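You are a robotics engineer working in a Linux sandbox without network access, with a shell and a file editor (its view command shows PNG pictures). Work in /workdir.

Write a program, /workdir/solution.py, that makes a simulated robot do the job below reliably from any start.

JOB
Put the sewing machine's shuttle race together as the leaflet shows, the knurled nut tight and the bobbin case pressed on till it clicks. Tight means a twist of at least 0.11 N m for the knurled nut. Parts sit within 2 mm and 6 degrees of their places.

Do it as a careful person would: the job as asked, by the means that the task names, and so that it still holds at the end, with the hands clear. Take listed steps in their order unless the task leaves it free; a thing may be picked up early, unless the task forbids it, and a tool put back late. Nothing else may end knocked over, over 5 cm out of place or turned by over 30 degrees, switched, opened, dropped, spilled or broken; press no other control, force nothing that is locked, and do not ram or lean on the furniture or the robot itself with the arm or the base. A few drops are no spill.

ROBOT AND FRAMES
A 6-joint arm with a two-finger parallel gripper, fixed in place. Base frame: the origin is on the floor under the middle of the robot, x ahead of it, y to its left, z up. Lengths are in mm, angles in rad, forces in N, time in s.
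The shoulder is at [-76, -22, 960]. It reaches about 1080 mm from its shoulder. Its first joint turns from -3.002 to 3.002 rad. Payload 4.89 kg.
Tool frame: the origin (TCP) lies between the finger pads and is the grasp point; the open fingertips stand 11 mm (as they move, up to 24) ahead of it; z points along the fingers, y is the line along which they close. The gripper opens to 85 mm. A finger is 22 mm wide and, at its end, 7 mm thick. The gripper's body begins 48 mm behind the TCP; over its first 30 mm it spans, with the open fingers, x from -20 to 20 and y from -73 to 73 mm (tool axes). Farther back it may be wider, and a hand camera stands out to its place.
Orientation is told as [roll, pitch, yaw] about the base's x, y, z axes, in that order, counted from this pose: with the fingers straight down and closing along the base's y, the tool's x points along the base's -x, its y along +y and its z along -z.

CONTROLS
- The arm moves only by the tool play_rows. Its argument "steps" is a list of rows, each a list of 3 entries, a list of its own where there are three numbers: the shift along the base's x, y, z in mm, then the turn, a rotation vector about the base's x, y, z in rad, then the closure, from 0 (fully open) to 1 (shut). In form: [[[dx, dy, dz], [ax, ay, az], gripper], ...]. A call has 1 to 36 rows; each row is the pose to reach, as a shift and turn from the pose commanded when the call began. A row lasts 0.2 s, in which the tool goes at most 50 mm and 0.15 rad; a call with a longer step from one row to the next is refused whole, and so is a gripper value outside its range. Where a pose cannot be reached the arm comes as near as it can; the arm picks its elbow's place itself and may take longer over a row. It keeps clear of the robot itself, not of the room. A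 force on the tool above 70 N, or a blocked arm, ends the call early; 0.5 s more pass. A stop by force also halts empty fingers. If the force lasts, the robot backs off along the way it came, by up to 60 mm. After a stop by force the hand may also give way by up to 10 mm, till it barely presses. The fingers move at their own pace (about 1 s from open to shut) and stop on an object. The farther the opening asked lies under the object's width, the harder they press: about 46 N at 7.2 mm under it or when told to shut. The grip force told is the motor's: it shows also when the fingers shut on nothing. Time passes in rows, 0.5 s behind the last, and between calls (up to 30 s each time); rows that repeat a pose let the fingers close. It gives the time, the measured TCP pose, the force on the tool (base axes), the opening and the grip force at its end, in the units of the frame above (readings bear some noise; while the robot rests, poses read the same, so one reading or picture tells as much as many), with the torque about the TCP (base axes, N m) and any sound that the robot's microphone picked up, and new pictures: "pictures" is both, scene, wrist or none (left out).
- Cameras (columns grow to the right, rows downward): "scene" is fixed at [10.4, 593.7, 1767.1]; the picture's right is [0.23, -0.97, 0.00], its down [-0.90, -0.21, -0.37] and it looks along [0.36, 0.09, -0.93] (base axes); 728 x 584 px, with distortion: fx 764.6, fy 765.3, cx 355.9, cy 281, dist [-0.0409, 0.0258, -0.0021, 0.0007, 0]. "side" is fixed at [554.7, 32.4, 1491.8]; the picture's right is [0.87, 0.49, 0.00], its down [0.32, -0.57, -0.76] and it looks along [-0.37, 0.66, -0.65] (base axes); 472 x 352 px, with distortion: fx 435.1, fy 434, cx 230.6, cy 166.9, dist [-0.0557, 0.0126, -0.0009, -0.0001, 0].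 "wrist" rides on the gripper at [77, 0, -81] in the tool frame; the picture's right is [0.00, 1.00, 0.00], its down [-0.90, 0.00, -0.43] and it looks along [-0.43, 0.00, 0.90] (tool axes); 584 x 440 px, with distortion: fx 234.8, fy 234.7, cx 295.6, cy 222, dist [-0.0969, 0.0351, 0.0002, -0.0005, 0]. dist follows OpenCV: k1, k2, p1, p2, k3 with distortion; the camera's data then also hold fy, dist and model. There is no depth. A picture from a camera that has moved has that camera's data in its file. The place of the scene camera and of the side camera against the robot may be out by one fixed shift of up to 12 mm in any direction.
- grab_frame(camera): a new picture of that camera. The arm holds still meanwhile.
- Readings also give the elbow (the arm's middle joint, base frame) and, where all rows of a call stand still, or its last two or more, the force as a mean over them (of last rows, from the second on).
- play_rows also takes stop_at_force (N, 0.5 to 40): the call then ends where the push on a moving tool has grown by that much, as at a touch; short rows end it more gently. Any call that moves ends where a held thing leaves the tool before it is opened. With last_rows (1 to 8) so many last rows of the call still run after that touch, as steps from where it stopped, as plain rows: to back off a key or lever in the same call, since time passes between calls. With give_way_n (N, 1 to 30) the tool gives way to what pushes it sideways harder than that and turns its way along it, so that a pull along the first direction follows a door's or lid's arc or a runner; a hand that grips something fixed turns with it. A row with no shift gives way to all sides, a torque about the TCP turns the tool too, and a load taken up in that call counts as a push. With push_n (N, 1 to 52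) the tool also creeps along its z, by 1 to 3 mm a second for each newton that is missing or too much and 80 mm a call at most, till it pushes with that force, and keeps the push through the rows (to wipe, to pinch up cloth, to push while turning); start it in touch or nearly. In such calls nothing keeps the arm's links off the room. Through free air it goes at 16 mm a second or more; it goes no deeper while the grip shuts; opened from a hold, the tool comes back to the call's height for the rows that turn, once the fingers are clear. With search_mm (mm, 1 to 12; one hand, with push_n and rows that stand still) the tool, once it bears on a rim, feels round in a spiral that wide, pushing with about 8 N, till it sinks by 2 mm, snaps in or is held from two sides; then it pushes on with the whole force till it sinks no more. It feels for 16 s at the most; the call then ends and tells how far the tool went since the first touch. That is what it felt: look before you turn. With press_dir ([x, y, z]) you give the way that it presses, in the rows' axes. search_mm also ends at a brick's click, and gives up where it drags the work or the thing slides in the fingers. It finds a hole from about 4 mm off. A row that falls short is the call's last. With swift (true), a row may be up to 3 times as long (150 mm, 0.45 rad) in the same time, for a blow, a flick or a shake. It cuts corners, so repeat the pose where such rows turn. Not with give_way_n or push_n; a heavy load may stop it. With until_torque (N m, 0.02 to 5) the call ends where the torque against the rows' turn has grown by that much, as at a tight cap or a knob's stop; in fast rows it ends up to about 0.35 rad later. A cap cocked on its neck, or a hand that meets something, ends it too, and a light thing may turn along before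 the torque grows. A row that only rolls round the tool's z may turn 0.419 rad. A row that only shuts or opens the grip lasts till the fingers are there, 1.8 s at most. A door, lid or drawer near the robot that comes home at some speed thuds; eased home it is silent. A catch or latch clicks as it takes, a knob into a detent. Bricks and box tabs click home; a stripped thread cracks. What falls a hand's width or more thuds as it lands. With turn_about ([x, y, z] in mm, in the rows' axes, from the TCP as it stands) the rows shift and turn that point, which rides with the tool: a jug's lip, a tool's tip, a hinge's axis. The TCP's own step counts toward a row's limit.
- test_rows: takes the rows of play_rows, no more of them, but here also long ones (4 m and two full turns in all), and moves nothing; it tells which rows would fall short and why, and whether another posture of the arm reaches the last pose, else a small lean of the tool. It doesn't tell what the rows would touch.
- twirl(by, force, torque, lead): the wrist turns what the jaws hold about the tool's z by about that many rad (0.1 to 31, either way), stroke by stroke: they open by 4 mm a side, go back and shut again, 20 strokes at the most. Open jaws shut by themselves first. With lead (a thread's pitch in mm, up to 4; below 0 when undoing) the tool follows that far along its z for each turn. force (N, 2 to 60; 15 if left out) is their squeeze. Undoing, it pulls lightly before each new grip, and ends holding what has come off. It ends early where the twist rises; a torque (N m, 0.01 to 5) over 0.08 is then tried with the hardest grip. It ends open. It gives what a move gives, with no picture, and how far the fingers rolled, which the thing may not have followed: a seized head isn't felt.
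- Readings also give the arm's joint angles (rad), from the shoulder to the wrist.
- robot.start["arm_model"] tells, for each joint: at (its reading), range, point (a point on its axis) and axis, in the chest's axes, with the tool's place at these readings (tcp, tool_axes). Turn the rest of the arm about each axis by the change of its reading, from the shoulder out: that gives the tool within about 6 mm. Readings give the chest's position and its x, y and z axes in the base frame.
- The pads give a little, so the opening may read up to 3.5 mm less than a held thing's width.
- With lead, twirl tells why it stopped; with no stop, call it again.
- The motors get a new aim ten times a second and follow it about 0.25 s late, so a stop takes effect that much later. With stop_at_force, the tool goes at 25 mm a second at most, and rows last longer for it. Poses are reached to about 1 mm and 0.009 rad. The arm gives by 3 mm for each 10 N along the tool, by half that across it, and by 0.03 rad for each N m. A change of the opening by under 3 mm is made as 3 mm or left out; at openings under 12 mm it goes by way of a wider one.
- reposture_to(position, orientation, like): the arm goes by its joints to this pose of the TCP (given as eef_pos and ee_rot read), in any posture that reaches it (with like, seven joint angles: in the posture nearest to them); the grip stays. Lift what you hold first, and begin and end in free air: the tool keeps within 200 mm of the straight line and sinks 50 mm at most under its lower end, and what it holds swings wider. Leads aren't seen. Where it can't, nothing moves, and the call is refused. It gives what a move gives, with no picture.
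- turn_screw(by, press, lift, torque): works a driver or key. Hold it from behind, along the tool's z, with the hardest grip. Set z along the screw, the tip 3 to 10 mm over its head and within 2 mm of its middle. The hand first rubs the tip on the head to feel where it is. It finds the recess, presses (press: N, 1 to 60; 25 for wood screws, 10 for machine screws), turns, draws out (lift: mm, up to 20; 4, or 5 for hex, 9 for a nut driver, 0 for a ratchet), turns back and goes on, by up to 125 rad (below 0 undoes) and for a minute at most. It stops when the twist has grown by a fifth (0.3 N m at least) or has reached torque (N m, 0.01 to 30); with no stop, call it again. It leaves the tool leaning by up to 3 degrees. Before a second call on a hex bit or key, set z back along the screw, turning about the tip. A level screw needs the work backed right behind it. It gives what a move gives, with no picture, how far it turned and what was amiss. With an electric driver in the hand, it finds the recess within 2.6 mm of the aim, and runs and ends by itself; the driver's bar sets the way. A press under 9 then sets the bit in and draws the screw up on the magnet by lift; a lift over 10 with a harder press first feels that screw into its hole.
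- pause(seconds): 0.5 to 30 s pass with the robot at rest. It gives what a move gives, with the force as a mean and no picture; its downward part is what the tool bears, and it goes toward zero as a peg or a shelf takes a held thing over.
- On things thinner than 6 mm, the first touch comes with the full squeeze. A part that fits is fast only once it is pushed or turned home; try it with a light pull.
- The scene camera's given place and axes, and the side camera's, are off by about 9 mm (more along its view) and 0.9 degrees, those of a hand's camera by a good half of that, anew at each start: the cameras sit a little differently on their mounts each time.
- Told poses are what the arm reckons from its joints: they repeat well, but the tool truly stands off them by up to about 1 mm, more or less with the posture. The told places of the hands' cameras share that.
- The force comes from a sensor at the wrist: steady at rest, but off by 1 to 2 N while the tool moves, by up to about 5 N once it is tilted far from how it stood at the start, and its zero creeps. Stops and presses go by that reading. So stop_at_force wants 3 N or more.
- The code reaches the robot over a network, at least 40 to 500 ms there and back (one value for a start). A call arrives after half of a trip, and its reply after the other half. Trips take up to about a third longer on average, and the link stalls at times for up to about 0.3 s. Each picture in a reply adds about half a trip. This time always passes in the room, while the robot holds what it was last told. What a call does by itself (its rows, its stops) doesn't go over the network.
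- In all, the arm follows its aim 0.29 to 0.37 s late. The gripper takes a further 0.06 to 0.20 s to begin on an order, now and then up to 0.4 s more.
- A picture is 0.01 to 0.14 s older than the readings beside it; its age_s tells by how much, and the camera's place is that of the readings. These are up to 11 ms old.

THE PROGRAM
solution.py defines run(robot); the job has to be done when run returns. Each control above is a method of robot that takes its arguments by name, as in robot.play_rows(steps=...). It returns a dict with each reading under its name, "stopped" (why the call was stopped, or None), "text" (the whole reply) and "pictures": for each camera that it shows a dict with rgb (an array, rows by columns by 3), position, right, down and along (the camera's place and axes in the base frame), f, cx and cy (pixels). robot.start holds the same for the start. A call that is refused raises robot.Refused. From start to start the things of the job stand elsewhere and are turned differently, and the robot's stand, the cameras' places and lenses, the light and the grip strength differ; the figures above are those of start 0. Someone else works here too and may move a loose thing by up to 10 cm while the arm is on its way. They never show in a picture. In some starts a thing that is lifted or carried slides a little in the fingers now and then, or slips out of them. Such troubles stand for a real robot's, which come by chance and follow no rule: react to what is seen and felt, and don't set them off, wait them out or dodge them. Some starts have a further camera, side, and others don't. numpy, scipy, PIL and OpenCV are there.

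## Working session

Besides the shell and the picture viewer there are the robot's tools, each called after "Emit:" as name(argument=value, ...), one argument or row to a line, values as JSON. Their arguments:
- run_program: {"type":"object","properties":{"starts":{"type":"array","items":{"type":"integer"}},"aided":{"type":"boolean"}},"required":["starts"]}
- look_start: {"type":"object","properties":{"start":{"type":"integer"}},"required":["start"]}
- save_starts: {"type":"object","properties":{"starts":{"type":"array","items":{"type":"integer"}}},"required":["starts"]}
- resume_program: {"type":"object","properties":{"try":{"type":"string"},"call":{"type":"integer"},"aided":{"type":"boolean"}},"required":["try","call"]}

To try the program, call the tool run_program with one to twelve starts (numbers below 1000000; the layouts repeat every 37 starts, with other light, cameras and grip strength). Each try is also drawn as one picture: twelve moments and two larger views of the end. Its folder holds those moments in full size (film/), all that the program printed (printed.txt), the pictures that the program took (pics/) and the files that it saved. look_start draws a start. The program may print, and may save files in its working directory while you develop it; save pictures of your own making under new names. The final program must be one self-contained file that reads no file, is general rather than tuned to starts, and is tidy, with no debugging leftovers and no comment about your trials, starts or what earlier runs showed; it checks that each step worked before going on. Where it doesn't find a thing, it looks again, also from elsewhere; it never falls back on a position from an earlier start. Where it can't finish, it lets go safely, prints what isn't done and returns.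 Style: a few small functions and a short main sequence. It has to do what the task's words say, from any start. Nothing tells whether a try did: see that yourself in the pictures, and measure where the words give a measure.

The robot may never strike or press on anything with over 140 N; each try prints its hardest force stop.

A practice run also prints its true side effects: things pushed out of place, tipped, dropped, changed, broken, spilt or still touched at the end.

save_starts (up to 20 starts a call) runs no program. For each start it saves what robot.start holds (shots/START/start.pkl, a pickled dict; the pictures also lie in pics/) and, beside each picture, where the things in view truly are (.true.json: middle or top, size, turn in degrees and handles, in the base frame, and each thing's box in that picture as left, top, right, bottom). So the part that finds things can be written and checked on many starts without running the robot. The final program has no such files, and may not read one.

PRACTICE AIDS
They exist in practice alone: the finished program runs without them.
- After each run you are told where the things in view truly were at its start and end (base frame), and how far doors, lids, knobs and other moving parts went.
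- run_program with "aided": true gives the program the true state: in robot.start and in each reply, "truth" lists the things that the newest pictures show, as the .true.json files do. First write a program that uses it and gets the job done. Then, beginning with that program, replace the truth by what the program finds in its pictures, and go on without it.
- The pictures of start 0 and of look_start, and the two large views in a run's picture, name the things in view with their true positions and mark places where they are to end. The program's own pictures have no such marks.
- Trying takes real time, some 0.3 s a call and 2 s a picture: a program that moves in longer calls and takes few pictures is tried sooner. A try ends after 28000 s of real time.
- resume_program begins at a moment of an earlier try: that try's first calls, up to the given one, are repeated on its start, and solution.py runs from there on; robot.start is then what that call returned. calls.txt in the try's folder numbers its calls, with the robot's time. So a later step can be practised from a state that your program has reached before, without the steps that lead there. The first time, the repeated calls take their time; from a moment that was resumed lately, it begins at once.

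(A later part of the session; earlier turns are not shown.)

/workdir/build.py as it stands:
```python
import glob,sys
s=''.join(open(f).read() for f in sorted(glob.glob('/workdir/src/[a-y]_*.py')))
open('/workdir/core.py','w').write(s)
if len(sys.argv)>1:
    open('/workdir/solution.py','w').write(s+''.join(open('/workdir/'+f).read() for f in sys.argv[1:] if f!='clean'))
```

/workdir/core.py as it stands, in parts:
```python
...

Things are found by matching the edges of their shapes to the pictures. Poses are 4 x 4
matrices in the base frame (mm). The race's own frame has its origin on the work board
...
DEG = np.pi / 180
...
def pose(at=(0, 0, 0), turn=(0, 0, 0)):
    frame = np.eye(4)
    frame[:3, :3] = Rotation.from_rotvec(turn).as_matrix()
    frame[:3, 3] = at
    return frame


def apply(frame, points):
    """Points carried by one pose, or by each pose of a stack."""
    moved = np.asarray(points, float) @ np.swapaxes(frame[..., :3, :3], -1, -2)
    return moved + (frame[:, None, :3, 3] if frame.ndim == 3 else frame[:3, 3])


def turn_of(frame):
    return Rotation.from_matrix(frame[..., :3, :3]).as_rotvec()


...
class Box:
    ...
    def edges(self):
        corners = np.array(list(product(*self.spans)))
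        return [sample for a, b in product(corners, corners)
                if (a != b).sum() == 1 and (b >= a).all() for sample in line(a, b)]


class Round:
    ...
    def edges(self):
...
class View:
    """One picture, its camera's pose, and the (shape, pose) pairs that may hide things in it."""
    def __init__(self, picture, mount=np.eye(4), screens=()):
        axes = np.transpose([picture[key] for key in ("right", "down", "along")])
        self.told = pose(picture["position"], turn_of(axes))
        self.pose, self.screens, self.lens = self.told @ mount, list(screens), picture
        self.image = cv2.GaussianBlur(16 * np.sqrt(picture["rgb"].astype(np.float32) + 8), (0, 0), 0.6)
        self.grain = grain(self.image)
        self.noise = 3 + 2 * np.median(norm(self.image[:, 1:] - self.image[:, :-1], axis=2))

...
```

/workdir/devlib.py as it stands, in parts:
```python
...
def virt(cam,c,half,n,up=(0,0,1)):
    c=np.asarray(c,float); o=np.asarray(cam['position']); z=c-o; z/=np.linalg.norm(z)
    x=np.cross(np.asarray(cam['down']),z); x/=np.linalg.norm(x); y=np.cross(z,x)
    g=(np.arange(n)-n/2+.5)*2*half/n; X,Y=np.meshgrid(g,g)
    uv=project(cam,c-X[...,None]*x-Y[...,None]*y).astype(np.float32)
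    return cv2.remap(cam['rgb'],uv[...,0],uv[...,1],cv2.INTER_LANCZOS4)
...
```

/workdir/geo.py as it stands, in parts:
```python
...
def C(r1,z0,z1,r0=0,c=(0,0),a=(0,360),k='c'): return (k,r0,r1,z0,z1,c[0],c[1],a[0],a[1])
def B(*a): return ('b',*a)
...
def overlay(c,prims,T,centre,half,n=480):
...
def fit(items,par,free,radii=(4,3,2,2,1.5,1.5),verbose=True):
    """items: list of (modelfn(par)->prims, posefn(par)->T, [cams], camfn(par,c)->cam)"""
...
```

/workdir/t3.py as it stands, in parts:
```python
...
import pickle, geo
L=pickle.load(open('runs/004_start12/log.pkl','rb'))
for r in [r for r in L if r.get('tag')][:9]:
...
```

Emit:
run_program(
  starts=[2,10,13,15,17,24,30,31,34,23,1,18],
  aided=true,
)

```text
start 2: the program ran to its end; ended at 119 s after 59 calls; force stops 0; side effects: none; picture: runs/006_start2/film.png
truly, at the start (base frame, mm): shuttle hook middle [680.0, 427.0, 777.0], turned 23.0 degrees; orange bobbin middle [484.0, 654.0, 781.0], turned -45.0 degrees; race ring middle [770.0, 506.0, 771.0], turned -137.0 degrees; knurled nut middle [589.0, 500.0, 775.0], turned 1.0 degrees; bobbin case middle [379.0, 744.0, 767.0], turned -125.0 degrees
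truly, at the end (base frame, mm): shuttle hook middle [680.0, 427.0, 777.0], turned 23.0 degrees; orange bobbin middle [484.0, 654.0, 781.0], turned -45.0 degrees; race ring middle [770.0, 506.0, 771.0], turned -137.0 degrees; knurled nut middle [589.0, 500.0, 775.0], turned 1.0 degrees; bobbin case middle [379.0, 744.0, 767.0], turned -125.0 degrees; shuttle race block middle [590.0, 619.0, 792.0], turned -45.0 degrees; shuttle race work board middle [583.0, 612.0, 768.0], turned -45.0 degrees; left table drawer middle [503.0, 715.0, 666.0], slid to 0.0 (shut 0.0, open 240.0); shuttle race leaflet middle [705.0, 849.0, 891.0], turned -44.0 degrees
truly, parts that move: left table drawer slides from 0 (shut) to 240 (open) mm: 0 at the start, 0 to 0 on the way, 0 at the end; table leaf turns from 0 (shut) to 119 (open) degrees: -0 at the start, -0 to -0 on the way, -0 at the end; thread tension dial turns from -120 (shut) to 120 (open) degrees: 0 at the start, 0 to 0 on the way, 0 at the end; presser foot slides from 0 (shut) to 10 (open) mm: 1 at the start, 1 to 1 on the way, 1 at the end; slide plate slides from 0 (shut) to 52 (open) mm: 0 at the start, 0 to 0 on the way, 0 at the end

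start 10: the program ran to its end; ended at 129 s after 59 calls; force stops 0; side effects: none; picture: runs/006_start10/film.png
truly, at the start (base frame, mm): shuttle hook middle [440.0, 745.0, 777.0], turned 165.0 degrees; orange bobbin middle [343.0, 654.0, 781.0], turned -45.0 degrees; race ring middle [607.0, 455.0, 769.0], turned 92.0 degrees; knurled nut middle [494.0, 725.0, 767.0], turned 137.0 degrees; bobbin case middle [352.0, 793.0, 776.0], turned -8.0 degrees; shuttle race block middle [449.0, 619.0, 792.0], turned -45.0 degrees; shuttle race work board middle [442.0, 612.0, 768.0], turned -45.0 degrees
truly, at the end (base frame, mm): shuttle hook middle [440.0, 745.0, 777.0], turned 165.0 degrees; orange bobbin middle [343.0, 654.0, 781.0], turned -45.0 degrees; race ring middle [607.0, 455.0, 769.0], turned 92.0 degrees; knurled nut middle [494.0, 725.0, 767.0], turned 137.0 degrees; bobbin case middle [352.0, 793.0, 776.0], turned -8.0 degrees; shuttle race block middle [449.0, 619.0, 792.0], turned -45.0 degrees; shuttle race work board middle [442.0, 612.0, 768.0], turned -45.0 degrees; left table drawer middle [362.0, 715.0, 666.0], slid to 0.0 (shut 0.0, open 240.0); shuttle race leaflet middle [558.0, 856.0, 891.0], turned -45.0 degrees
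truly, parts that move: left table drawer slides from 0 (shut) to 240 (open) mm: 0 at the start, 0 to 0 on the way, 0 at the end; table leaf turns from 0 (shut) to 119 (open) degrees: -0 at the start, -0 to -0 on the way, -0 at the end; needle bar slides from -3 (shut) to 29 (open) mm: 29 at the start, 29 to 29 on the way, 29 at the end; presser foot slides from 0 (shut) to 10 (open) mm: 1 at the start, 1 to 1 on the way, 1 at the end

start 13: the program ran to its end; ended at 111 s after 59 calls; force stops 0; side effects: none; picture: runs/006_start13/film.png
truly, at the start (base frame, mm): shuttle hook middle [232.0, 807.0, 768.0], turned 127.0 degrees; orange bobbin middle [272.0, 654.0, 781.0], turned -45.0 degrees; race ring middle [489.0, 518.0, 778.0], turned -85.0 degrees; knurled nut middle [335.0, 515.0, 775.0], turned 126.0 degrees; bobbin case middle [311.0, 713.0, 779.0], turned -142.0 degrees
truly, at the end (base frame, mm): shuttle hook middle [232.0, 807.0, 768.0], turned 127.0 degrees; orange bobbin middle [272.0, 654.0, 781.0], turned -45.0 degrees; race ring middle [489.0, 518.0, 778.0], turned -85.0 degrees; knurled nut middle [335.0, 515.0, 775.0], turned 126.0 degrees; bobbin case middle [311.0, 713.0, 779.0], turned -142.0 degrees; shuttle race block middle [378.0, 619.0, 792.0], turned -45.0 degrees; shuttle race work board middle [371.0, 612.0, 768.0], turned -45.0 degrees; left table drawer middle [291.0, 715.0, 666.0], slid to 0.0 (shut 0.0, open 240.0); shuttle race leaflet middle [488.0, 856.0, 891.0], turned -45.0 degrees
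truly, parts that move: left table drawer slides from 0 (shut) to 240 (open) mm: 0 at the start, 0 to 0 on the way, 0 at the end; table leaf turns from 0 (shut) to 119 (open) degrees: -0 at the start, -0 to -0 on the way, -0 at the end; thread take-up lever slides from -35 (shut) to 12 (open) mm: -35 at the start, -35 to -35 on the way, -35 at the end; needle bar slides from -3 (shut) to 29 (open) mm: 29 at the start, 29 to 29 on the way, 29 at the end; foot pressure screw turns from -180 (shut) to 180 (open) degrees: 0 at the start, 0 to 0 on the way, 0 at the end; thread tension dial turns from -120 (shut) to 120 (open) degrees: 0 at the start, 0 to 0 on the way, 0 at the end; presser foot slides from 0 (shut) to 10 (open) mm: 1 at the start, 1 to 1 on the way, 1 at the end; slide plate slides from 0 (shut) to 52 (open) mm: 0 at the start, 0 to 0 on the way, 0 at the end

start 15: the program ran to its end; ended at 125 s after 59 calls; force stops 0; side effects: none; picture: runs/006_start15/film.png
truly, at the start (base frame, mm): shuttle hook middle [937.0, -21.0, 782.0], turned -157.0 degrees; orange bobbin middle [855.0, 220.0, 781.0], turned -90.0 degrees; race ring middle [1000.0, 126.0, 772.0], turned -90.0 degrees; knurled nut middle [870.0, -93.0, 767.0], turned 1.0 degrees; bobbin case middle [844.0, -3.0, 776.0], turned 76.0 degrees
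truly, at the end (base frame, mm): shuttle hook middle [937.0, -21.0, 782.0], turned -157.0 degrees; orange bobbin middle [855.0, 220.0, 781.0], turned -90.0 degrees; race ring middle [1000.0, 126.0, 772.0], turned -90.0 degrees; knurled nut middle [870.0, -93.0, 767.0], turned 1.0 degrees; bobbin case middle [844.0, -3.0, 776.0], turned 76.0 degrees; shuttle race block middle [905.0, 120.0, 792.0], turned -90.0 degrees; shuttle race work board middle [895.0, 120.0, 768.0], turned -90.0 degrees; left table drawer middle [911.0, 250.0, 666.0], slid to 0.0 (shut 0.0, open 240.0); shuttle race leaflet middle [1150.0, 210.0, 891.0], turned -90.0 degrees
truly, parts that move: left table drawer slides from 0 (shut) to 240 (open) mm: 0 at the start, 0 to 0 on the way, 0 at the end; table leaf turns from 0 (shut) to 119 (open) degrees: -0 at the start, -0 to -0 on the way, -0 at the end; thread take-up lever slides from -35 (shut) to 12 (open) mm: -35 at the start, -35 to -35 on the way, -35 at the end; needle bar slides from -3 (shut) to 29 (open) mm: 29 at the start, 29 to 29 on the way, 29 at the end; foot pressure screw turns from -180 (shut) to 180 (open) degrees: 0 at the start, 0 to 0 on the way, 0 at the end; thread tension dial turns from -120 (shut) to 120 (open) degrees: 0 at the start, 0 to 0 on the way, 0 at the end; slide plate slides from 0 (shut) to 52 (open) mm: 0 at the start, 0 to 0 on the way, 0 at the end; presser foot slides from 0 (shut) to 10 (open) mm: 1 at the start, 1 to 1 on the way, 1 at the end

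start 17: the program ran to its end; ended at 111 s after 59 calls; force stops 0; side effects: none; picture: runs/006_start17/film.png
truly, at the start (base frame, mm): shuttle hook middle [400.0, 626.0, 777.0], turned -98.0 degrees; orange bobbin middle [378.0, 689.0, 781.0], turned -45.0 degrees; race ring middle [612.0, 670.0, 770.0], turned -41.0 degrees; knurled nut middle [533.0, 468.0, 775.0], turned 177.0 degrees; bobbin case middle [407.0, 795.0, 777.0], turned 21.0 degrees
truly, at the end (base frame, mm): shuttle hook middle [400.0, 626.0, 777.0], turned -98.0 degrees; orange bobbin middle [378.0, 689.0, 781.0], turned -45.0 degrees; race ring middle [612.0, 670.0, 770.0], turned -41.0 degrees; knurled nut middle [533.0, 468.0, 775.0], turned 177.0 degrees; bobbin case middle [407.0, 795.0, 777.0], turned 21.0 degrees; shuttle race block middle [484.0, 654.0, 792.0], turned -45.0 degrees; shuttle race work board middle [477.0, 647.0, 768.0], turned -45.0 degrees; left table drawer middle [397.0, 750.0, 666.0], slid to 0.0 (shut 0.0, open 240.0); shuttle race leaflet middle [594.0, 891.0, 891.0], turned -45.0 degrees
truly, parts that move: left table drawer slides from 0 (shut) to 240 (open) mm: 0 at the start, 0 to 0 on the way, 0 at the end; table leaf turns from 0 (shut) to 119 (open) degrees: -0 at the start, -0 to -0 on the way, -0 at the end; needle bar slides from -3 (shut) to 29 (open) mm: 29 at the start, 29 to 29 on the way, 29 at the end; foot pressure screw turns from -180 (shut) to 180 (open) degrees: 0 at the start, 0 to 0 on the way, 0 at the end; thread tension dial turns from -120 (shut) to 120 (open) degrees: 0 at the start, 0 to 0 on the way, 0 at the end; presser foot slides from 0 (shut) to 10 (open) mm: 1 at the start, 1 to 1 on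 the way, 1 at the end; slide plate slides from 0 (shut) to 52 (open) mm: 0 at the start, 0 to 0 on the way, 0 at the end

start 24: the program ran to its end; ended at 123 s after 59 calls; force stops 0; side effects: none; picture: runs/006_start24/film.png
truly, at the start (base frame, mm): shuttle hook middle [209.0, 717.0, 768.0], turned 82.0 degrees; orange bobbin middle [308.0, 619.0, 781.0], turned -45.0 degrees; race ring middle [528.0, 417.0, 773.0], turned 93.0 degrees; knurled nut middle [489.0, 633.0, 775.0], turned -58.0 degrees; bobbin case middle [402.0, 787.0, 767.0], turned -136.0 degrees; shuttle race block middle [414.0, 583.0, 792.0], turned -45.0 degrees; shuttle race work board middle [407.0, 576.0, 768.0], turned -45.0 degrees
truly, at the end (base frame, mm): shuttle hook middle [209.0, 717.0, 768.0], turned 82.0 degrees; orange bobbin middle [308.0, 619.0, 781.0], turned -45.0 degrees; race ring middle [528.0, 417.0, 773.0], turned 93.0 degrees; knurled nut middle [489.0, 633.0, 775.0], turned -58.0 degrees; bobbin case middle [402.0, 787.0, 767.0], turned -136.0 degrees; shuttle race block middle [414.0, 583.0, 792.0], turned -45.0 degrees; shuttle race work board middle [407.0, 576.0, 768.0], turned -45.0 degrees; left table drawer middle [326.0, 680.0, 666.0], slid to 0.0 (shut 0.0, open 240.0); shuttle race leaflet middle [526.0, 825.0, 891.0], turned -45.0 degrees
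truly, parts that move: left table drawer slides from 0 (shut) to 240 (open) mm: 0 at the start, 0 to 0 on the way, 0 at the end; table leaf turns from 0 (shut) to 119 (open) degrees: -0 at the start, -0 to -0 on the way, -0 at the end; needle bar slides from -3 (shut) to 29 (open) mm: 29 at the start, 29 to 29 on the way, 29 at the end; presser foot slides from 0 (shut) to 10 (open) mm: 1 at the start, 1 to 1 on the way, 1 at the end

start 30: the program ran to its end; ended at 111 s after 59 calls; force stops 0; side effects: none; picture: runs/006_start30/film.png
truly, at the start (base frame, mm): shuttle hook middle [155.0, 767.0, 774.0], turned 84.0 degrees; orange bobbin middle [237.0, 689.0, 781.0], turned -45.0 degrees; race ring middle [460.0, 481.0, 772.0], turned 117.0 degrees; knurled nut middle [568.0, 650.0, 766.0], turned 36.0 degrees; bobbin case middle [219.0, 806.0, 776.0], turned -155.0 degrees
truly, at the end (base frame, mm): shuttle hook middle [155.0, 767.0, 774.0], turned 84.0 degrees; orange bobbin middle [237.0, 689.0, 781.0], turned -45.0 degrees; race ring middle [460.0, 481.0, 772.0], turned 117.0 degrees; knurled nut middle [568.0, 650.0, 766.0], turned 36.0 degrees; bobbin case middle [219.0, 806.0, 776.0], turned -155.0 degrees; shuttle race block middle [343.0, 654.0, 792.0], turned -45.0 degrees; shuttle race work board middle [336.0, 647.0, 768.0], turned -45.0 degrees; left table drawer middle [255.0, 750.0, 666.0], slid to 0.0 (shut 0.0, open 240.0); shuttle race leaflet middle [444.0, 901.0, 891.0], turned -45.0 degrees
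truly, parts that move: left table drawer slides from 0 (shut) to 240 (open) mm: 0 at the start, 0 to 0 on the way, 0 at the end; table leaf turns from 0 (shut) to 119 (open) degrees: -0 at the start, -0 to -0 on the way, -0 at the end; presser foot slides from 0 (shut) to 10 (open) mm: 1 at the start, 1 to 1 on the way, 1 at the end; needle bar slides from -3 (shut) to 29 (open) mm: 29 at the start, 29 to 29 on the way, 29 at the end

start 31: the program ran to its end; ended at 123 s after 59 calls; force stops 0; side effects: none; picture: runs/006_start31/film.png
truly, at the start (base frame, mm): shuttle hook middle [173.0, 749.0, 768.0], turned 32.0 degrees; orange bobbin middle [272.0, 654.0, 781.0], turned -45.0 degrees; race ring middle [460.0, 413.0, 772.0], turned -23.0 degrees; knurled nut middle [385.0, 461.0, 775.0], turned 122.0 degrees; bobbin case middle [264.0, 837.0, 768.0], turned 55.0 degrees; shuttle race block middle [378.0, 619.0, 792.0], turned -45.0 degrees; shuttle race work board middle [371.0, 612.0, 768.0], turned -45.0 degrees
truly, at the end (base frame, mm): shuttle hook middle [173.0, 749.0, 768.0], turned 32.0 degrees; orange bobbin middle [272.0, 654.0, 781.0], turned -45.0 degrees; race ring middle [460.0, 413.0, 772.0], turned -23.0 degrees; knurled nut middle [385.0, 461.0, 775.0], turned 122.0 degrees; bobbin case middle [264.0, 837.0, 768.0], turned 55.0 degrees; shuttle race block middle [378.0, 619.0, 792.0], turned -45.0 degrees; shuttle race work board middle [371.0, 612.0, 768.0], turned -45.0 degrees; left table drawer middle [291.0, 715.0, 666.0], slid to 0.0 (shut 0.0, open 240.0); shuttle race leaflet middle [488.0, 856.0, 891.0], turned -45.0 degrees
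truly, parts that move: left table drawer slides from 0 (shut) to 240 (open) mm: 0 at the start, 0 to 0 on the way, 0 at the end; table leaf turns from 0 (shut) to 119 (open) degrees: -0 at the start, -0 to -0 on the way, -0 at the end; thread tension dial turns from -120 (shut) to 120 (open) degrees: 0 at the start, 0 to 0 on the way, 0 at the end

start 34: the program ran to its end; ended at 109 s after 59 calls; force stops 0; side effects: none; picture: runs/006_start34/film.png
truly, at the start (base frame, mm): shuttle hook middle [252.0, 760.0, 768.0], turned -171.0 degrees; orange bobbin middle [308.0, 619.0, 781.0], turned -45.0 degrees; race ring middle [604.0, 456.0, 769.0], turned 9.0 degrees; knurled nut middle [490.0, 384.0, 775.0], turned 78.0 degrees; bobbin case middle [473.0, 715.0, 767.0], turned 50.0 degrees
truly, at the end (base frame, mm): shuttle hook middle [252.0, 760.0, 768.0], turned -171.0 degrees; orange bobbin middle [308.0, 619.0, 781.0], turned -45.0 degrees; race ring middle [604.0, 456.0, 769.0], turned 9.0 degrees; knurled nut middle [490.0, 384.0, 775.0], turned 78.0 degrees; bobbin case middle [473.0, 715.0, 767.0], turned 50.0 degrees; shuttle race block middle [414.0, 583.0, 792.0], turned -45.0 degrees; shuttle race work board middle [407.0, 576.0, 768.0], turned -45.0 degrees; left table drawer middle [326.0, 680.0, 666.0], slid to 0.0 (shut 0.0, open 240.0); shuttle race leaflet middle [525.0, 825.0, 891.0], turned -44.0 degrees
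truly, parts that move: left table drawer slides from 0 (shut) to 240 (open) mm: 0 at the start, 0 to 0 on the way, 0 at the end; table leaf turns from 0 (shut) to 119 (open) degrees: -0 at the start, -0 to -0 on the way, -0 at the end; thread tension dial turns from -120 (shut) to 120 (open) degrees: 0 at the start, 0 to 0 on the way, 0 at the end

start 23: the program ran to its end; ended at 110 s after 59 calls; force stops 0; side effects: none; picture: runs/006_start23/film.png
truly, at the start (base frame, mm): shuttle hook middle [368.0, 916.0, 773.0], turned 152.0 degrees; orange bobbin middle [308.0, 760.0, 781.0], turned -45.0 degrees; race ring middle [566.0, 645.0, 778.0], turned 83.0 degrees; knurled nut middle [455.0, 538.0, 775.0], turned 110.0 degrees; bobbin case middle [218.0, 848.0, 767.0], turned -143.0 degrees; shuttle race block middle [414.0, 725.0, 792.0], turned -45.0 degrees; shuttle race work board middle [407.0, 718.0, 768.0], turned -45.0 degrees
truly, at the end (base frame, mm): shuttle hook middle [368.0, 916.0, 773.0], turned 152.0 degrees; orange bobbin middle [308.0, 760.0, 781.0], turned -45.0 degrees; race ring middle [566.0, 645.0, 778.0], turned 83.0 degrees; knurled nut middle [455.0, 538.0, 775.0], turned 110.0 degrees; bobbin case middle [218.0, 848.0, 767.0], turned -143.0 degrees; shuttle race block middle [414.0, 725.0, 792.0], turned -45.0 degrees; shuttle race work board middle [407.0, 718.0, 768.0], turned -45.0 degrees; left table drawer middle [326.0, 821.0, 666.0], slid to 0.0 (shut 0.0, open 240.0); shuttle race leaflet middle [523.0, 962.0, 891.0], turned -45.0 degrees
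truly, parts that move: left table drawer slides from 0 (shut) to 240 (open) mm: 0 at the start, 0 to 0 on the way, 0 at the end; table leaf turns from 0 (shut) to 119 (open) degrees: -0 at the start, -0 to -0 on the way, -0 at the end; needle bar slides from -3 (shut) to 29 (open) mm: 29 at the start, 29 to 29 on the way, 29 at the end; thread tension dial turns from -120 (shut) to 120 (open) degrees: 0 at the start, 0 to 0 on the way, 0 at the end; presser foot slides from 0 (shut) to 10 (open) mm: 1 at the start, 1 to 1 on the way, 1 at the end; slide plate slides from 0 (shut) to 52 (open) mm: 0 at the start, 0 to 0 on the way, 0 at the end

start 1: the program ran to its end; ended at 142 s after 59 calls; force stops 0; side effects: none; picture: runs/006_start1/film.png
truly, at the start (base frame, mm): shuttle hook middle [807.0, 185.0, 777.0], turned -178.0 degrees; orange bobbin middle [855.0, 220.0, 781.0], turned -90.0 degrees; race ring middle [841.0, -105.0, 770.0], turned 77.0 degrees; knurled nut middle [813.0, -8.0, 775.0], turned 30.0 degrees; bobbin case middle [967.0, 313.0, 776.0], turned 132.0 degrees
truly, at the end (base frame, mm): shuttle hook middle [807.0, 185.0, 777.0], turned -178.0 degrees; orange bobbin middle [855.0, 220.0, 781.0], turned -90.0 degrees; race ring middle [841.0, -105.0, 770.0], turned 77.0 degrees; knurled nut middle [813.0, -8.0, 775.0], turned 30.0 degrees; bobbin case middle [967.0, 313.0, 776.0], turned 132.0 degrees; shuttle race block middle [905.0, 120.0, 792.0], turned -90.0 degrees; shuttle race work board middle [895.0, 120.0, 768.0], turned -90.0 degrees; left table drawer middle [911.0, 250.0, 666.0], slid to 0.0 (shut 0.0, open 240.0); shuttle race leaflet middle [1150.0, 210.0, 891.0], turned -90.0 degrees
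truly, parts that move: left table drawer slides from 0 (shut) to 240 (open) mm: 0 at the start, 0 to 0 on the way, 0 at the end; table leaf turns from 0 (shut) to 119 (open) degrees: -0 at the start, -0 to -0 on the way, -0 at the end; needle bar slides from -3 (shut) to 29 (open) mm: 29 at the start, 29 to 29 on the way, 29 at the end; presser foot slides from 0 (shut) to 10 (open) mm: 1 at the start, 1 to 1 on the way, 1 at the end

start 18: the program ran to its end; ended at 114 s after 59 calls; force stops 0; side effects: none; picture: runs/006_start18/film.png
truly, at the start (base frame, mm): shuttle hook middle [440.0, 888.0, 777.0], turned -68.0 degrees; orange bobbin middle [413.0, 725.0, 781.0], turned -45.0 degrees; race ring middle [689.0, 650.0, 773.0], turned -64.0 degrees; knurled nut middle [577.0, 531.0, 775.0], turned -11.0 degrees; bobbin case middle [467.0, 612.0, 776.0], turned -70.0 degrees
truly, at the end (base frame, mm): shuttle hook middle [440.0, 888.0, 777.0], turned -68.0 degrees; orange bobbin middle [413.0, 725.0, 781.0], turned -45.0 degrees; race ring middle [689.0, 650.0, 773.0], turned -64.0 degrees; knurled nut middle [577.0, 531.0, 775.0], turned -11.0 degrees; bobbin case middle [467.0, 612.0, 776.0], turned -70.0 degrees; shuttle race block middle [519.0, 690.0, 792.0], turned -45.0 degrees; shuttle race work board middle [512.0, 683.0, 768.0], turned -45.0 degrees; left table drawer middle [432.0, 786.0, 666.0], slid to 0.0 (shut 0.0, open 240.0); shuttle race leaflet middle [632.0, 923.0, 891.0], turned -44.0 degrees
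truly, parts that move: left table drawer slides from 0 (shut) to 240 (open) mm: 0 at the start, 0 to 0 on the way, 0 at the end; table leaf turns from 0 (shut) to 119 (open) degrees: -0 at the start, -0 to -0 on the way, -0 at the end; foot pressure screw turns from -180 (shut) to 180 (open) degrees: 0 at the start, 0 to 0 on the way, 0 at the end; thread tension dial turns from -120 (shut) to 120 (open) degrees: 0 at the start, 0 to 0 on the way, 0 at the end
```

```bash
cd /workdir && cat > data.py <<'E'
import pickle,glob,numpy as np,cv2
from core import *
import devlib
NAMES={'hook':'shuttle hook','bobbin':'orange bobbin','ring':'race ring','nut':'knurled nut','case':'bobbin case'}
RUNS={int(d.split('start')[-1]):d for d in sorted(glob.glob('/workdir/runs/00[56]_*'))}
def load(i):
    race,mount,log=pickle.load(open(RUNS[i]+'/log.pkl','rb'))
    T={t['name']:t for r in log for t in r.get('truth',[])}
    return race,mount,log,T
def views(log,mount,tag): return [View(r['pictures']['wrist'],mount) for r in log if r['tag']==NAMES.get(tag,tag)]
def cam(v):
    d=dict(v.lens); d['position']=v.pose[:3,3]; d['right'],d['down'],d['along']=v.pose[:3,:3].T; return d
def crop(v,c,half,n=300,shapes=()):
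    cm=cam(v); im=devlib.virt(cm,c,half,n)[...,::-1]; im=im.astype(float); im=(255*np.clip(im/max(np.percentile(im,99.5),100),0,1)**0.8).astype(np.uint8).copy()
    o=v.eye; z=np.asarray(c)-o; d=norm(z); z/=d; x=np.cross(cm['down'],z); x/=norm(x); y=np.cross(z,x)
    for sh,fr in shapes:
        W=apply(fr,v.edges(sh,fr)[0])-o; u=-(W@x)/(W@z)*d*n/2/half+n/2-.5; w=-(W@y)/(W@z)*d*n/2/half+n/2-.5
        for a,b in zip(u,w): cv2.circle(im,(int(a*16),int(b*16)),14,(0,0,255),-1,cv2.LINE_AA,4)
    return im[::-1,::-1].copy()
sheet=devlib.sheet
E
python3 build.py; cat > t4.py <<'E'
from data import *
import sys
for part,half in (('hook',28),('case',26)):
    ims=[]
    for i in (0,2,13,17,24,31,34,23,1,18):
        race,mount,log,T=load(i)
        for v in views(log,mount,part): ims.append(crop(v,T[NAMES[part]]['centre'],half,270))
    cv2.imwrite(f'v/d_{part}.png',sheet(ims,6))
E
python3 t4.py
```

```text
(no output)
```

View /workdir/v/d_hook.png

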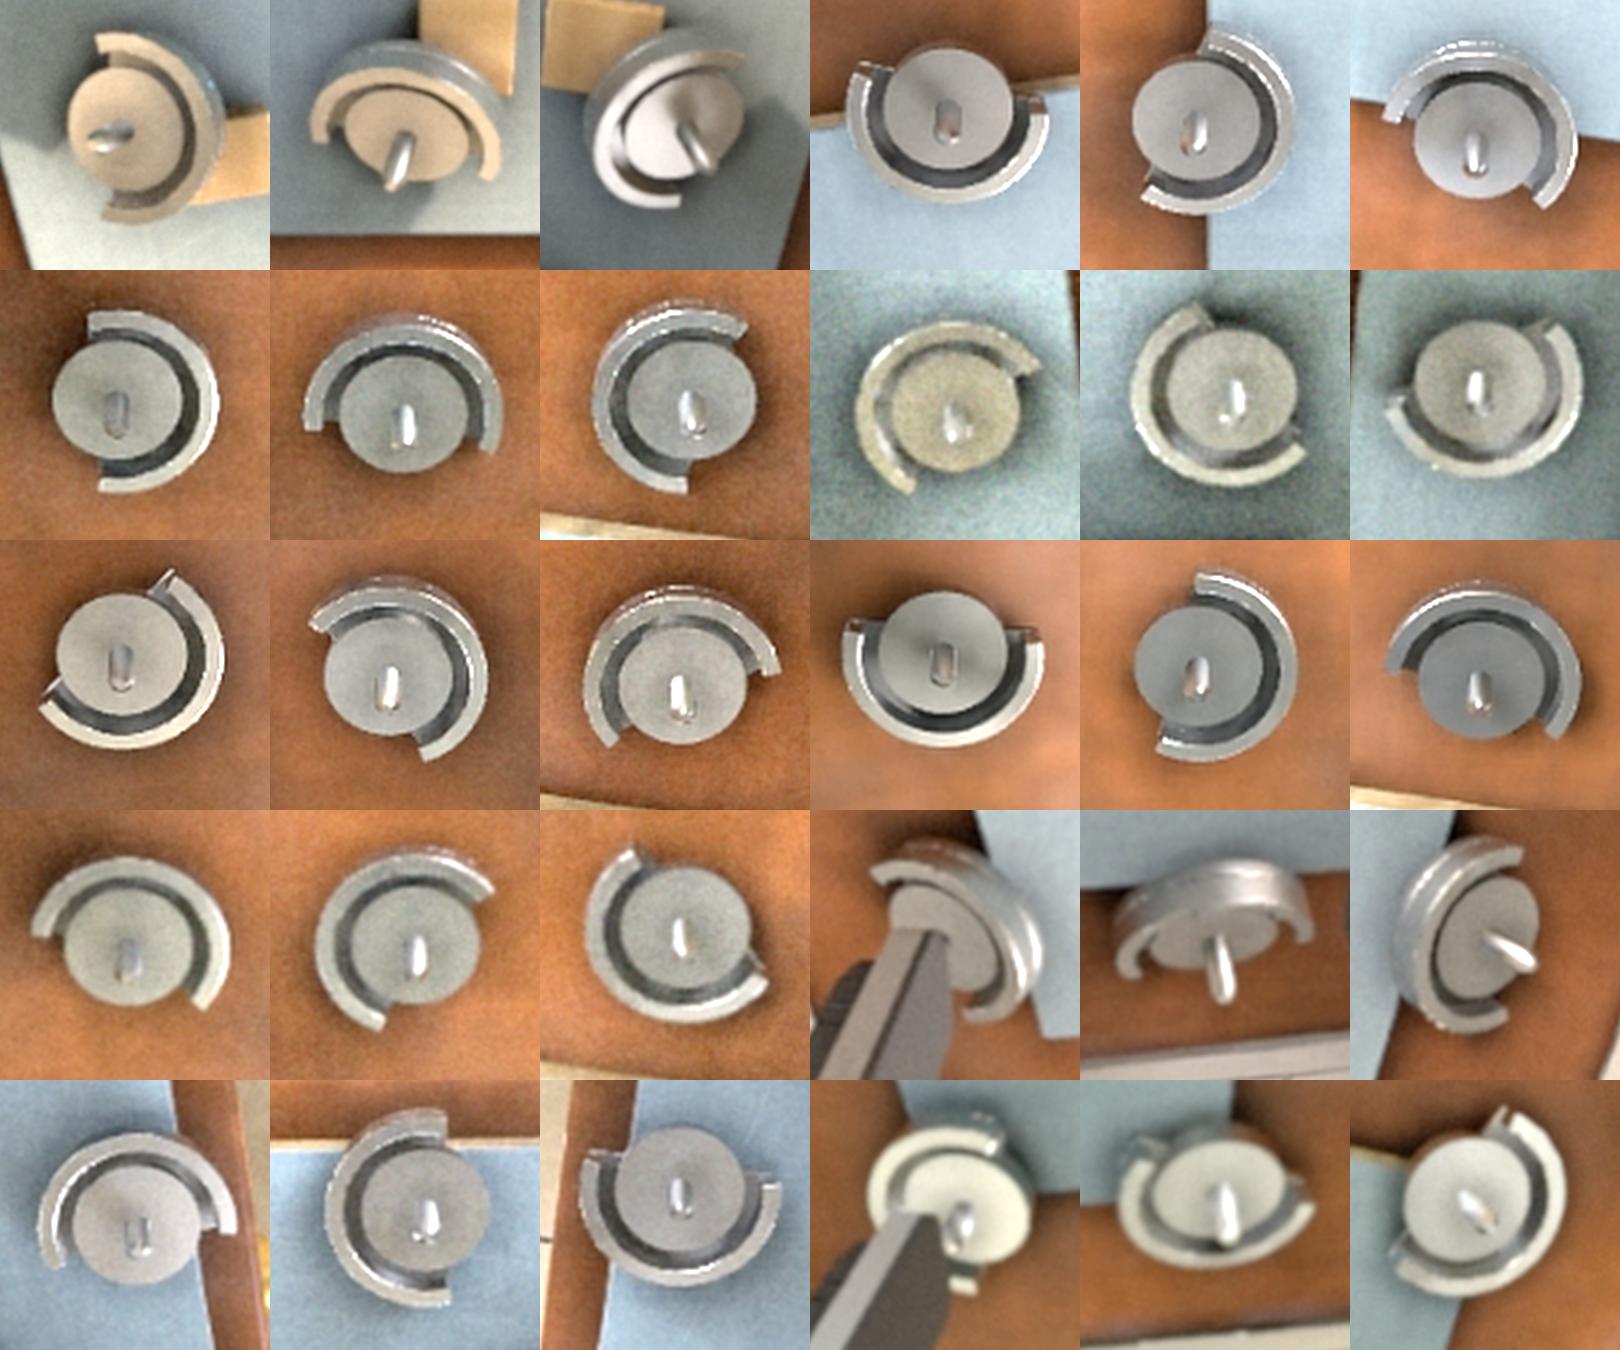

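View /workdir/v/d_case.png

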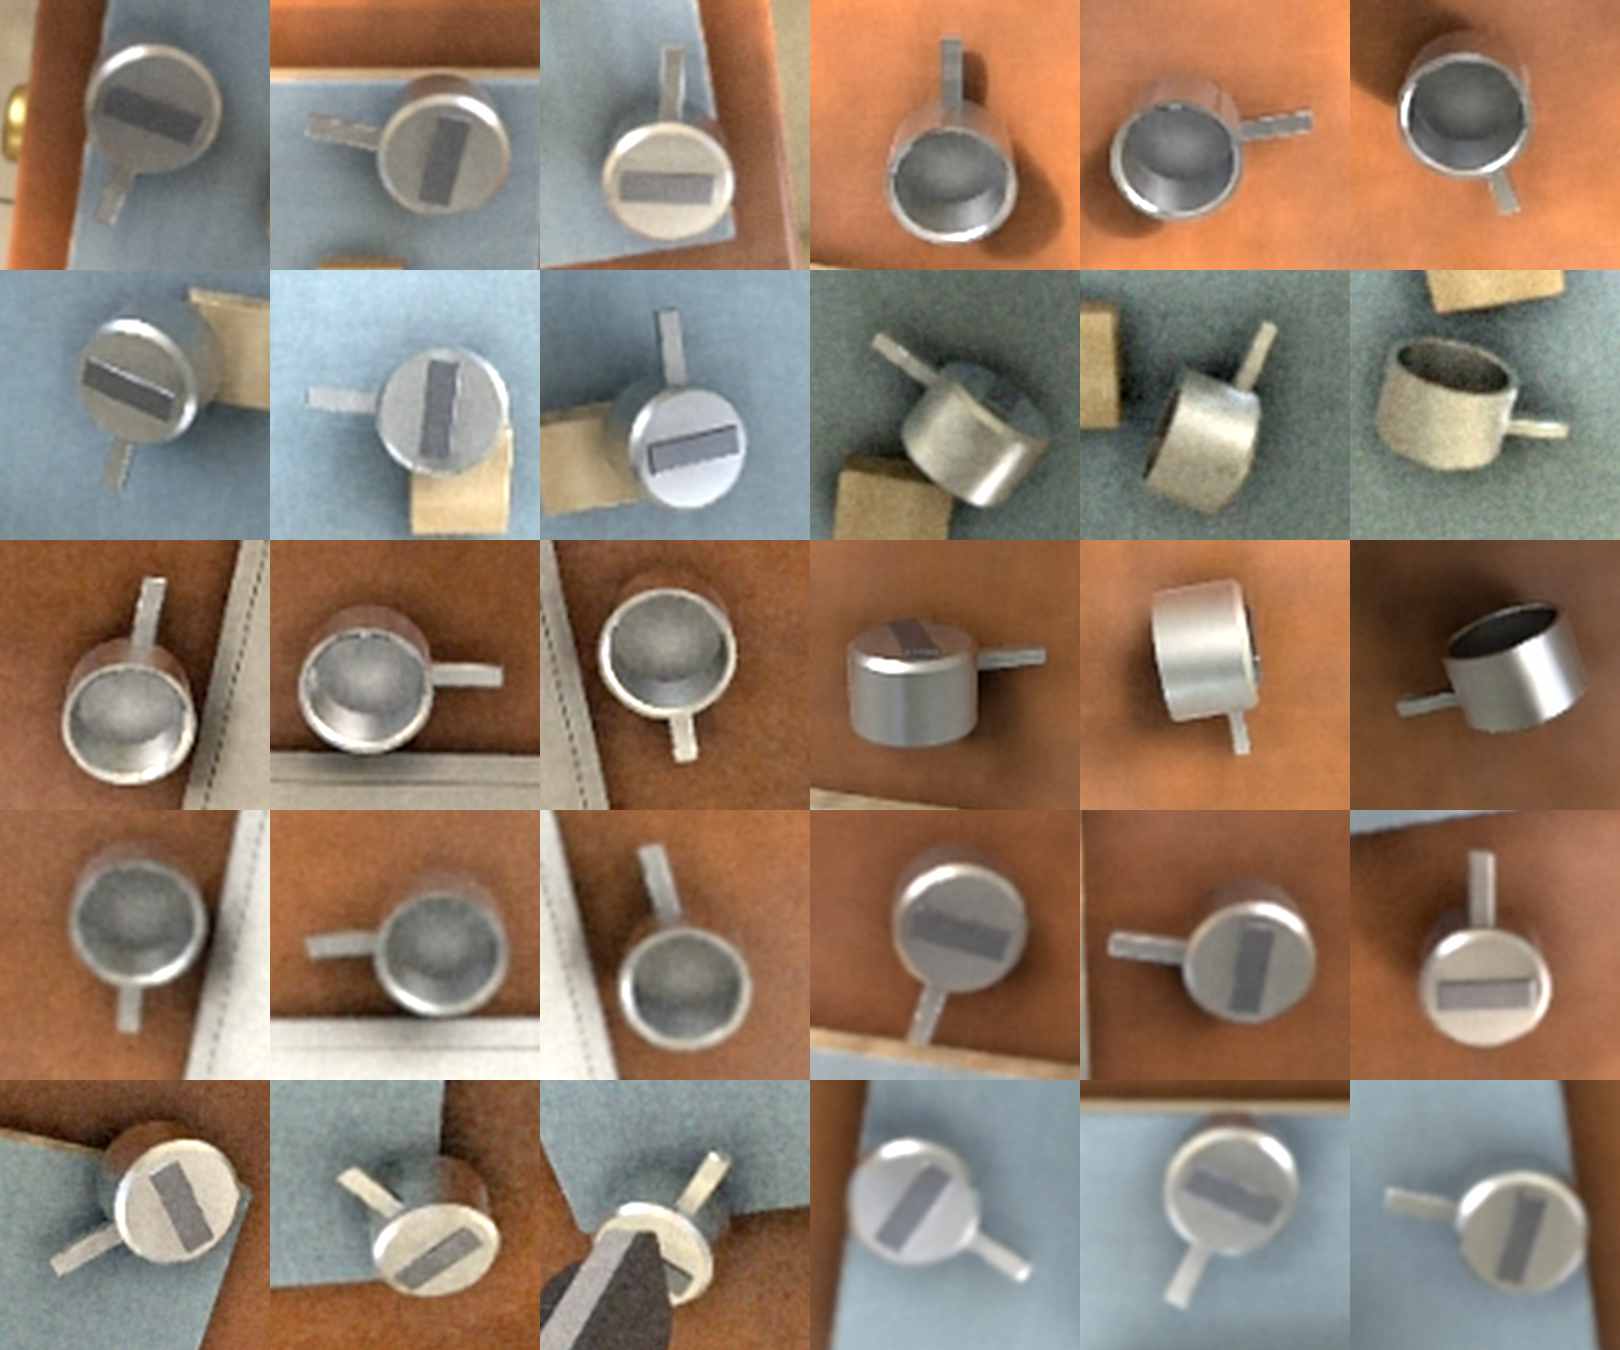

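```bash
cd /workdir && cat > t5.py <<'E'
from data import *
import geo
from geo import C,B
def hook(p): return [C(p['r'],0,p['h']),C(p['wo'],0,p['wh'],p['wi'],a=(90-p['a'],90+p['b'])),C(p['wi']+.1,0,p['fl'],p['r']-.1,a=(90-p['a'],90+p['b'])),C(p['pr'],p['h'],p['ph'])]
def case(p): return [C(p['r'],0,p['h']),C(p['r2'],p['h'],p['h2']),B(-p['lx'],p['lx'],-p['ly'],p['ly'],p['h2'],p['lh']),B(-p['fx'],p['fx'],12,p['fy'],p['f0'],p['f1']),C(p['ri'],-1,p['hi'],k='h')]
def nut(p): return [C(p['r'],p['n'],p['h']),C(p['nr'],0,p['n']),C(p['hr'],-1,20,k='h')]
def bob(p): return [C(p['r'],0,p['h']),C(p['hr'],-1,20,k='h')]
def ring(p): return [C(p['ro'],0,p['h'],p['ri']),B(-p['ex'],-26,-p['ey'],p['ey'],0,p['h']),B(26,p['ex'],-p['ey'],p['ey'],0,p['h']),B(p['l0'],p['l1'],p['y0'],p['y1'],p['h'],p['lh']),B(-p['l1'],-p['l0'],p['y0'],p['y1'],p['h'],p['lh']),C(p['h1'],-1,9,c=(-38,0),k='h'),C(p['h2'],-1,9,c=(38,0),k='h')]
M={'hook':(hook,dict(r=13.6,h=5.9,wo=20.85,wi=17.1,wh=8,a=97,b=97,fl=2.5,pr=2.5,ph=18.5),(0,4,10.5),['r','h','wo','wi','wh','a','b','fl','pr']),
'case':(case,dict(r=12.3,h=14.7,r2=11,h2=16,lx=8.9,ly=2.8,lh=17.1,fx=2.05,fy=26,f0=10.5,f1=13,ri=10.7,hi=13),(0,6.7,8.5),['r','h','r2','h2','lx','ly','lh','fx','fy','f0','f1','ri']),
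'nut':(nut,dict(r=9.8,n=3.3,h=16,nr=6,hr=2.5),(0,0,8),['r','n','h','nr','hr']),
'bobbin':(bob,dict(r=10.1,h=11.5,hr=2.8),(0,0,6),['r','h','hr']),
'ring':(ring,dict(ro=28,ri=18.4,h=4,ex=45,ey=7,l0=5.3,l1=7.5,y0=20,y1=26.8,lh=11.7,h1=2.9,h2=2),(0,0,6),['ro','ri','h','ex','ey','l0','l1','y0','y1','lh','h1','h2'])}
import sys
for part in sys.argv[1:]:
    fn,par,off,free=M[part]; par=dict(par); items=[]; free=list(free); out=[]
    for i in RUNS:
        race,mount,log,T=load(i); t=T[NAMES[part]]
        if t['tilt'] not in (0,180) or i in (1,18,23,15): continue
        fr=pose(t['centre'],t['yaw']*DEG*Z)@pose(turn=t['tilt']*DEG*X)@pose(-np.array(off))
        vs=views(log,mount,part)
        if t['tilt']==180 and i==2: pass
        for k in 'xyza': par[f'{k}_{i}']=0
        free+=[f'{k}_{i}' for k in 'xy']+([f'a_{i}'] if part in('hook','case','ring') else [])
        if t['tilt']==180: free+=[f'z_{i}']
        pf=lambda p,fr=fr,i=i: pose([p[f'x_{i}'],p[f'y_{i}'],p[f'z_{i}']])@fr@pose(turn=p[f'a_{i}']*DEG*Z)
        base=round(fr[2,3]) if t['tilt']==0 else None
        if t['tilt']==0: fr[2,3]=race[2,3]+ {758:-9,759:-9,757:-9,766:0,767:0,768:0,775:8}[base]
        items.append((fn,pf,[cam(v) for v in vs],lambda p,c:c)); out.append((i,pf,t,vs))
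    geo.fit(items,par,[f for f in free if '_' in f],(4,3,2),False)
    geo.fit(items,par,free,(2,2,1.5,1.5,1.5),False)
    print(part,{k:round(float(v),2) for k,v in par.items() if '_' not in k})
    print('  ',[(i,*[round(float(par[f'{k}_{i}']),1) for k in 'xyza']) for i,*_ in out])
    cv2.imwrite(f'v/f_{part}.png',sheet([geo.overlay(cam(v),fn(par),pf(par),t['centre'],26 if part!='ring' else 50,400) for i,pf,t,vs in out[:4] for v in vs],4))
E
time python3 t5.py hook case nut bobbin ring; python3 -c "
from data import *
for i in RUNS:
    race,mount,log,T=load(i); b=T['shuttle race block']; print(i,(race[:3,3]-[*b['centre'][:2],767]).round(1),round(turn_of(race)[2]/DEG,2),mount[:3,3].round(1),(turn_of(mount)/DEG).round(2))"
```

```text
hook {'r': 13.61, 'h': 5.6, 'wo': 20.95, 'wi': 17.13, 'wh': 7.89, 'a': 99.46, 'b': 96.23, 'fl': 6.13, 'pr': 2.47, 'ph': 18.5}
   [(10, 0.3, -1.0, 0.0, 7.3), (13, -0.5, 0.0, 0.0, 5.0), (17, 0.3, 0.8, 0.0, 1.6), (2, 0.3, 0.0, 0.0, -3.1), (24, 0.1, -0.3, 0.0, 2.6), (31, 0.1, 0.8, 0.0, 8.3), (34, 0.4, -1.1, 0.0, 1.0)]
case {'r': 12.29, 'h': 13.79, 'r2': 10.84, 'h2': 15.6, 'lx': 8.84, 'ly': 3.05, 'lh': 15.82, 'fx': 2.2, 'fy': 26.2, 'f0': 10.12, 'f1': 10.87, 'ri': 10.3, 'hi': 13.0}
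   [(0, 0.3, 1.1, 0.0, -0.3), (10, -0.4, -0.4, 0.0, -0.9), (2, 1.1, 0.6, -1.1, 0.7), (24, 0.5, 0.0, -0.2, -1.0), (30, 0.2, -0.9, 0.0, 0.1), (34, -0.3, -0.1, -1.0, -0.8)]
nut {'r': 9.94, 'n': 6.35, 'h': 13.15, 'nr': 6.0, 'hr': 2.5}
   [(0, -0.1, -0.0, 0.0, 0.0), (13, 0.0, 0.5, 0.0, 0.0), (17, 0.4, 0.4, 0.0, 0.0), (2, 0.8, -0.2, 0.0, 0.0), (24, 0.1, -0.7, 0.0, 0.0), (30, -0.6, -0.5, 0.0, 0.0), (31, 0.2, 0.6, 0.0, 0.0), (34, -0.1, -0.6, 0.0, 0.0)]
bobbin {'r': 10.19, 'h': 10.07, 'hr': 2.8}
   [(0, -0.2, 0.7, 0.0, 0.0), (10, 0.0, -0.2, 0.0, 0.0), (13, 0.3, 0.7, 0.0, 0.0), (17, 0.9, 1.2, 0.0, 0.0), (2, 1.2, 0.3, 0.0, 0.0), (24, -0.1, -0.7, 0.0, 0.0), (30, -0.2, -0.0, 0.0, 0.0), (31, 1.0, 0.4, 0.0, 0.0), (34, -0.6, -1.2, 0.0, 0.0)]
ring {'ro': 28.15, 'ri': 18.38, 'h': 2.72, 'ex': 45.1, 'ey': 6.72, 'l0': 5.12, 'l1': 7.52, 'y0': 20.2, 'y1': 26.92, 'lh': 10.7, 'h1': 2.9, 'h2': 2.0}
   [(24, 0.0, -0.3, 0.0, 0.2)]
0 [0.  0.6 0.6] -45.39 [-0.4  7.6  7.3] [0.51 0.14 0.34]
1 [0.2 0.2 1.4] -90.01 [-1.2  4.  -4.5] [0.5  0.05 0.4 ]
10 [ 0.2 -0.7  1.6] -45.08 [-4.   2.7  5.6] [ 0.11 -0.1  -0.18]
13 [0.2 0.3 2.1] -44.93 [ -2.8  -1.4 -15.1] [0.77 0.31 0.15]
15 [-0.1  1.1  0.6] -89.97 [-1.8  2.7 -1.2] [ 0.84 -0.35  0.15]
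17 [0.7 0.7 1.8] -45.14 [-0.4 -3.8 -6.3] [0.27 0.11 0.05]
18 [ 0.3 -0.6  1.3] -44.8 [-0.4  1.2 -4.8] [ 0.37 -0.02 -0.26]
2 [ 1.3 -0.3  1.2] -44.76 [  2.6   1.9 -11.2] [ 0.7   0.45 -0.25]
23 [ 0.1 -0.3  2.4] -44.92 [ -9.3   0.8 -12.1] [0.61 0.4  0.  ]
24 [-0.1 -0.1  1.9] -44.37 [-2.2 -1.6  0.9] [ 0.03  0.49 -0.68]
30 [-0.2 -0.6  1.2] -45.3 [ 1.5  0.2 -1.7] [0.43 0.39 0.73]
31 [0.8 0.1 1.3] -45.47 [-0.2  2.8 -6.2] [ 0.83 -0.18  0.02]
34 [-0.4 -0.3  0.7] -44.75 [  1.8  -0.4 -11.2] [ 0.6   0.2  -0.18]
real	1m30.563s
user	1m46.571s
sys	0m0.821s
```

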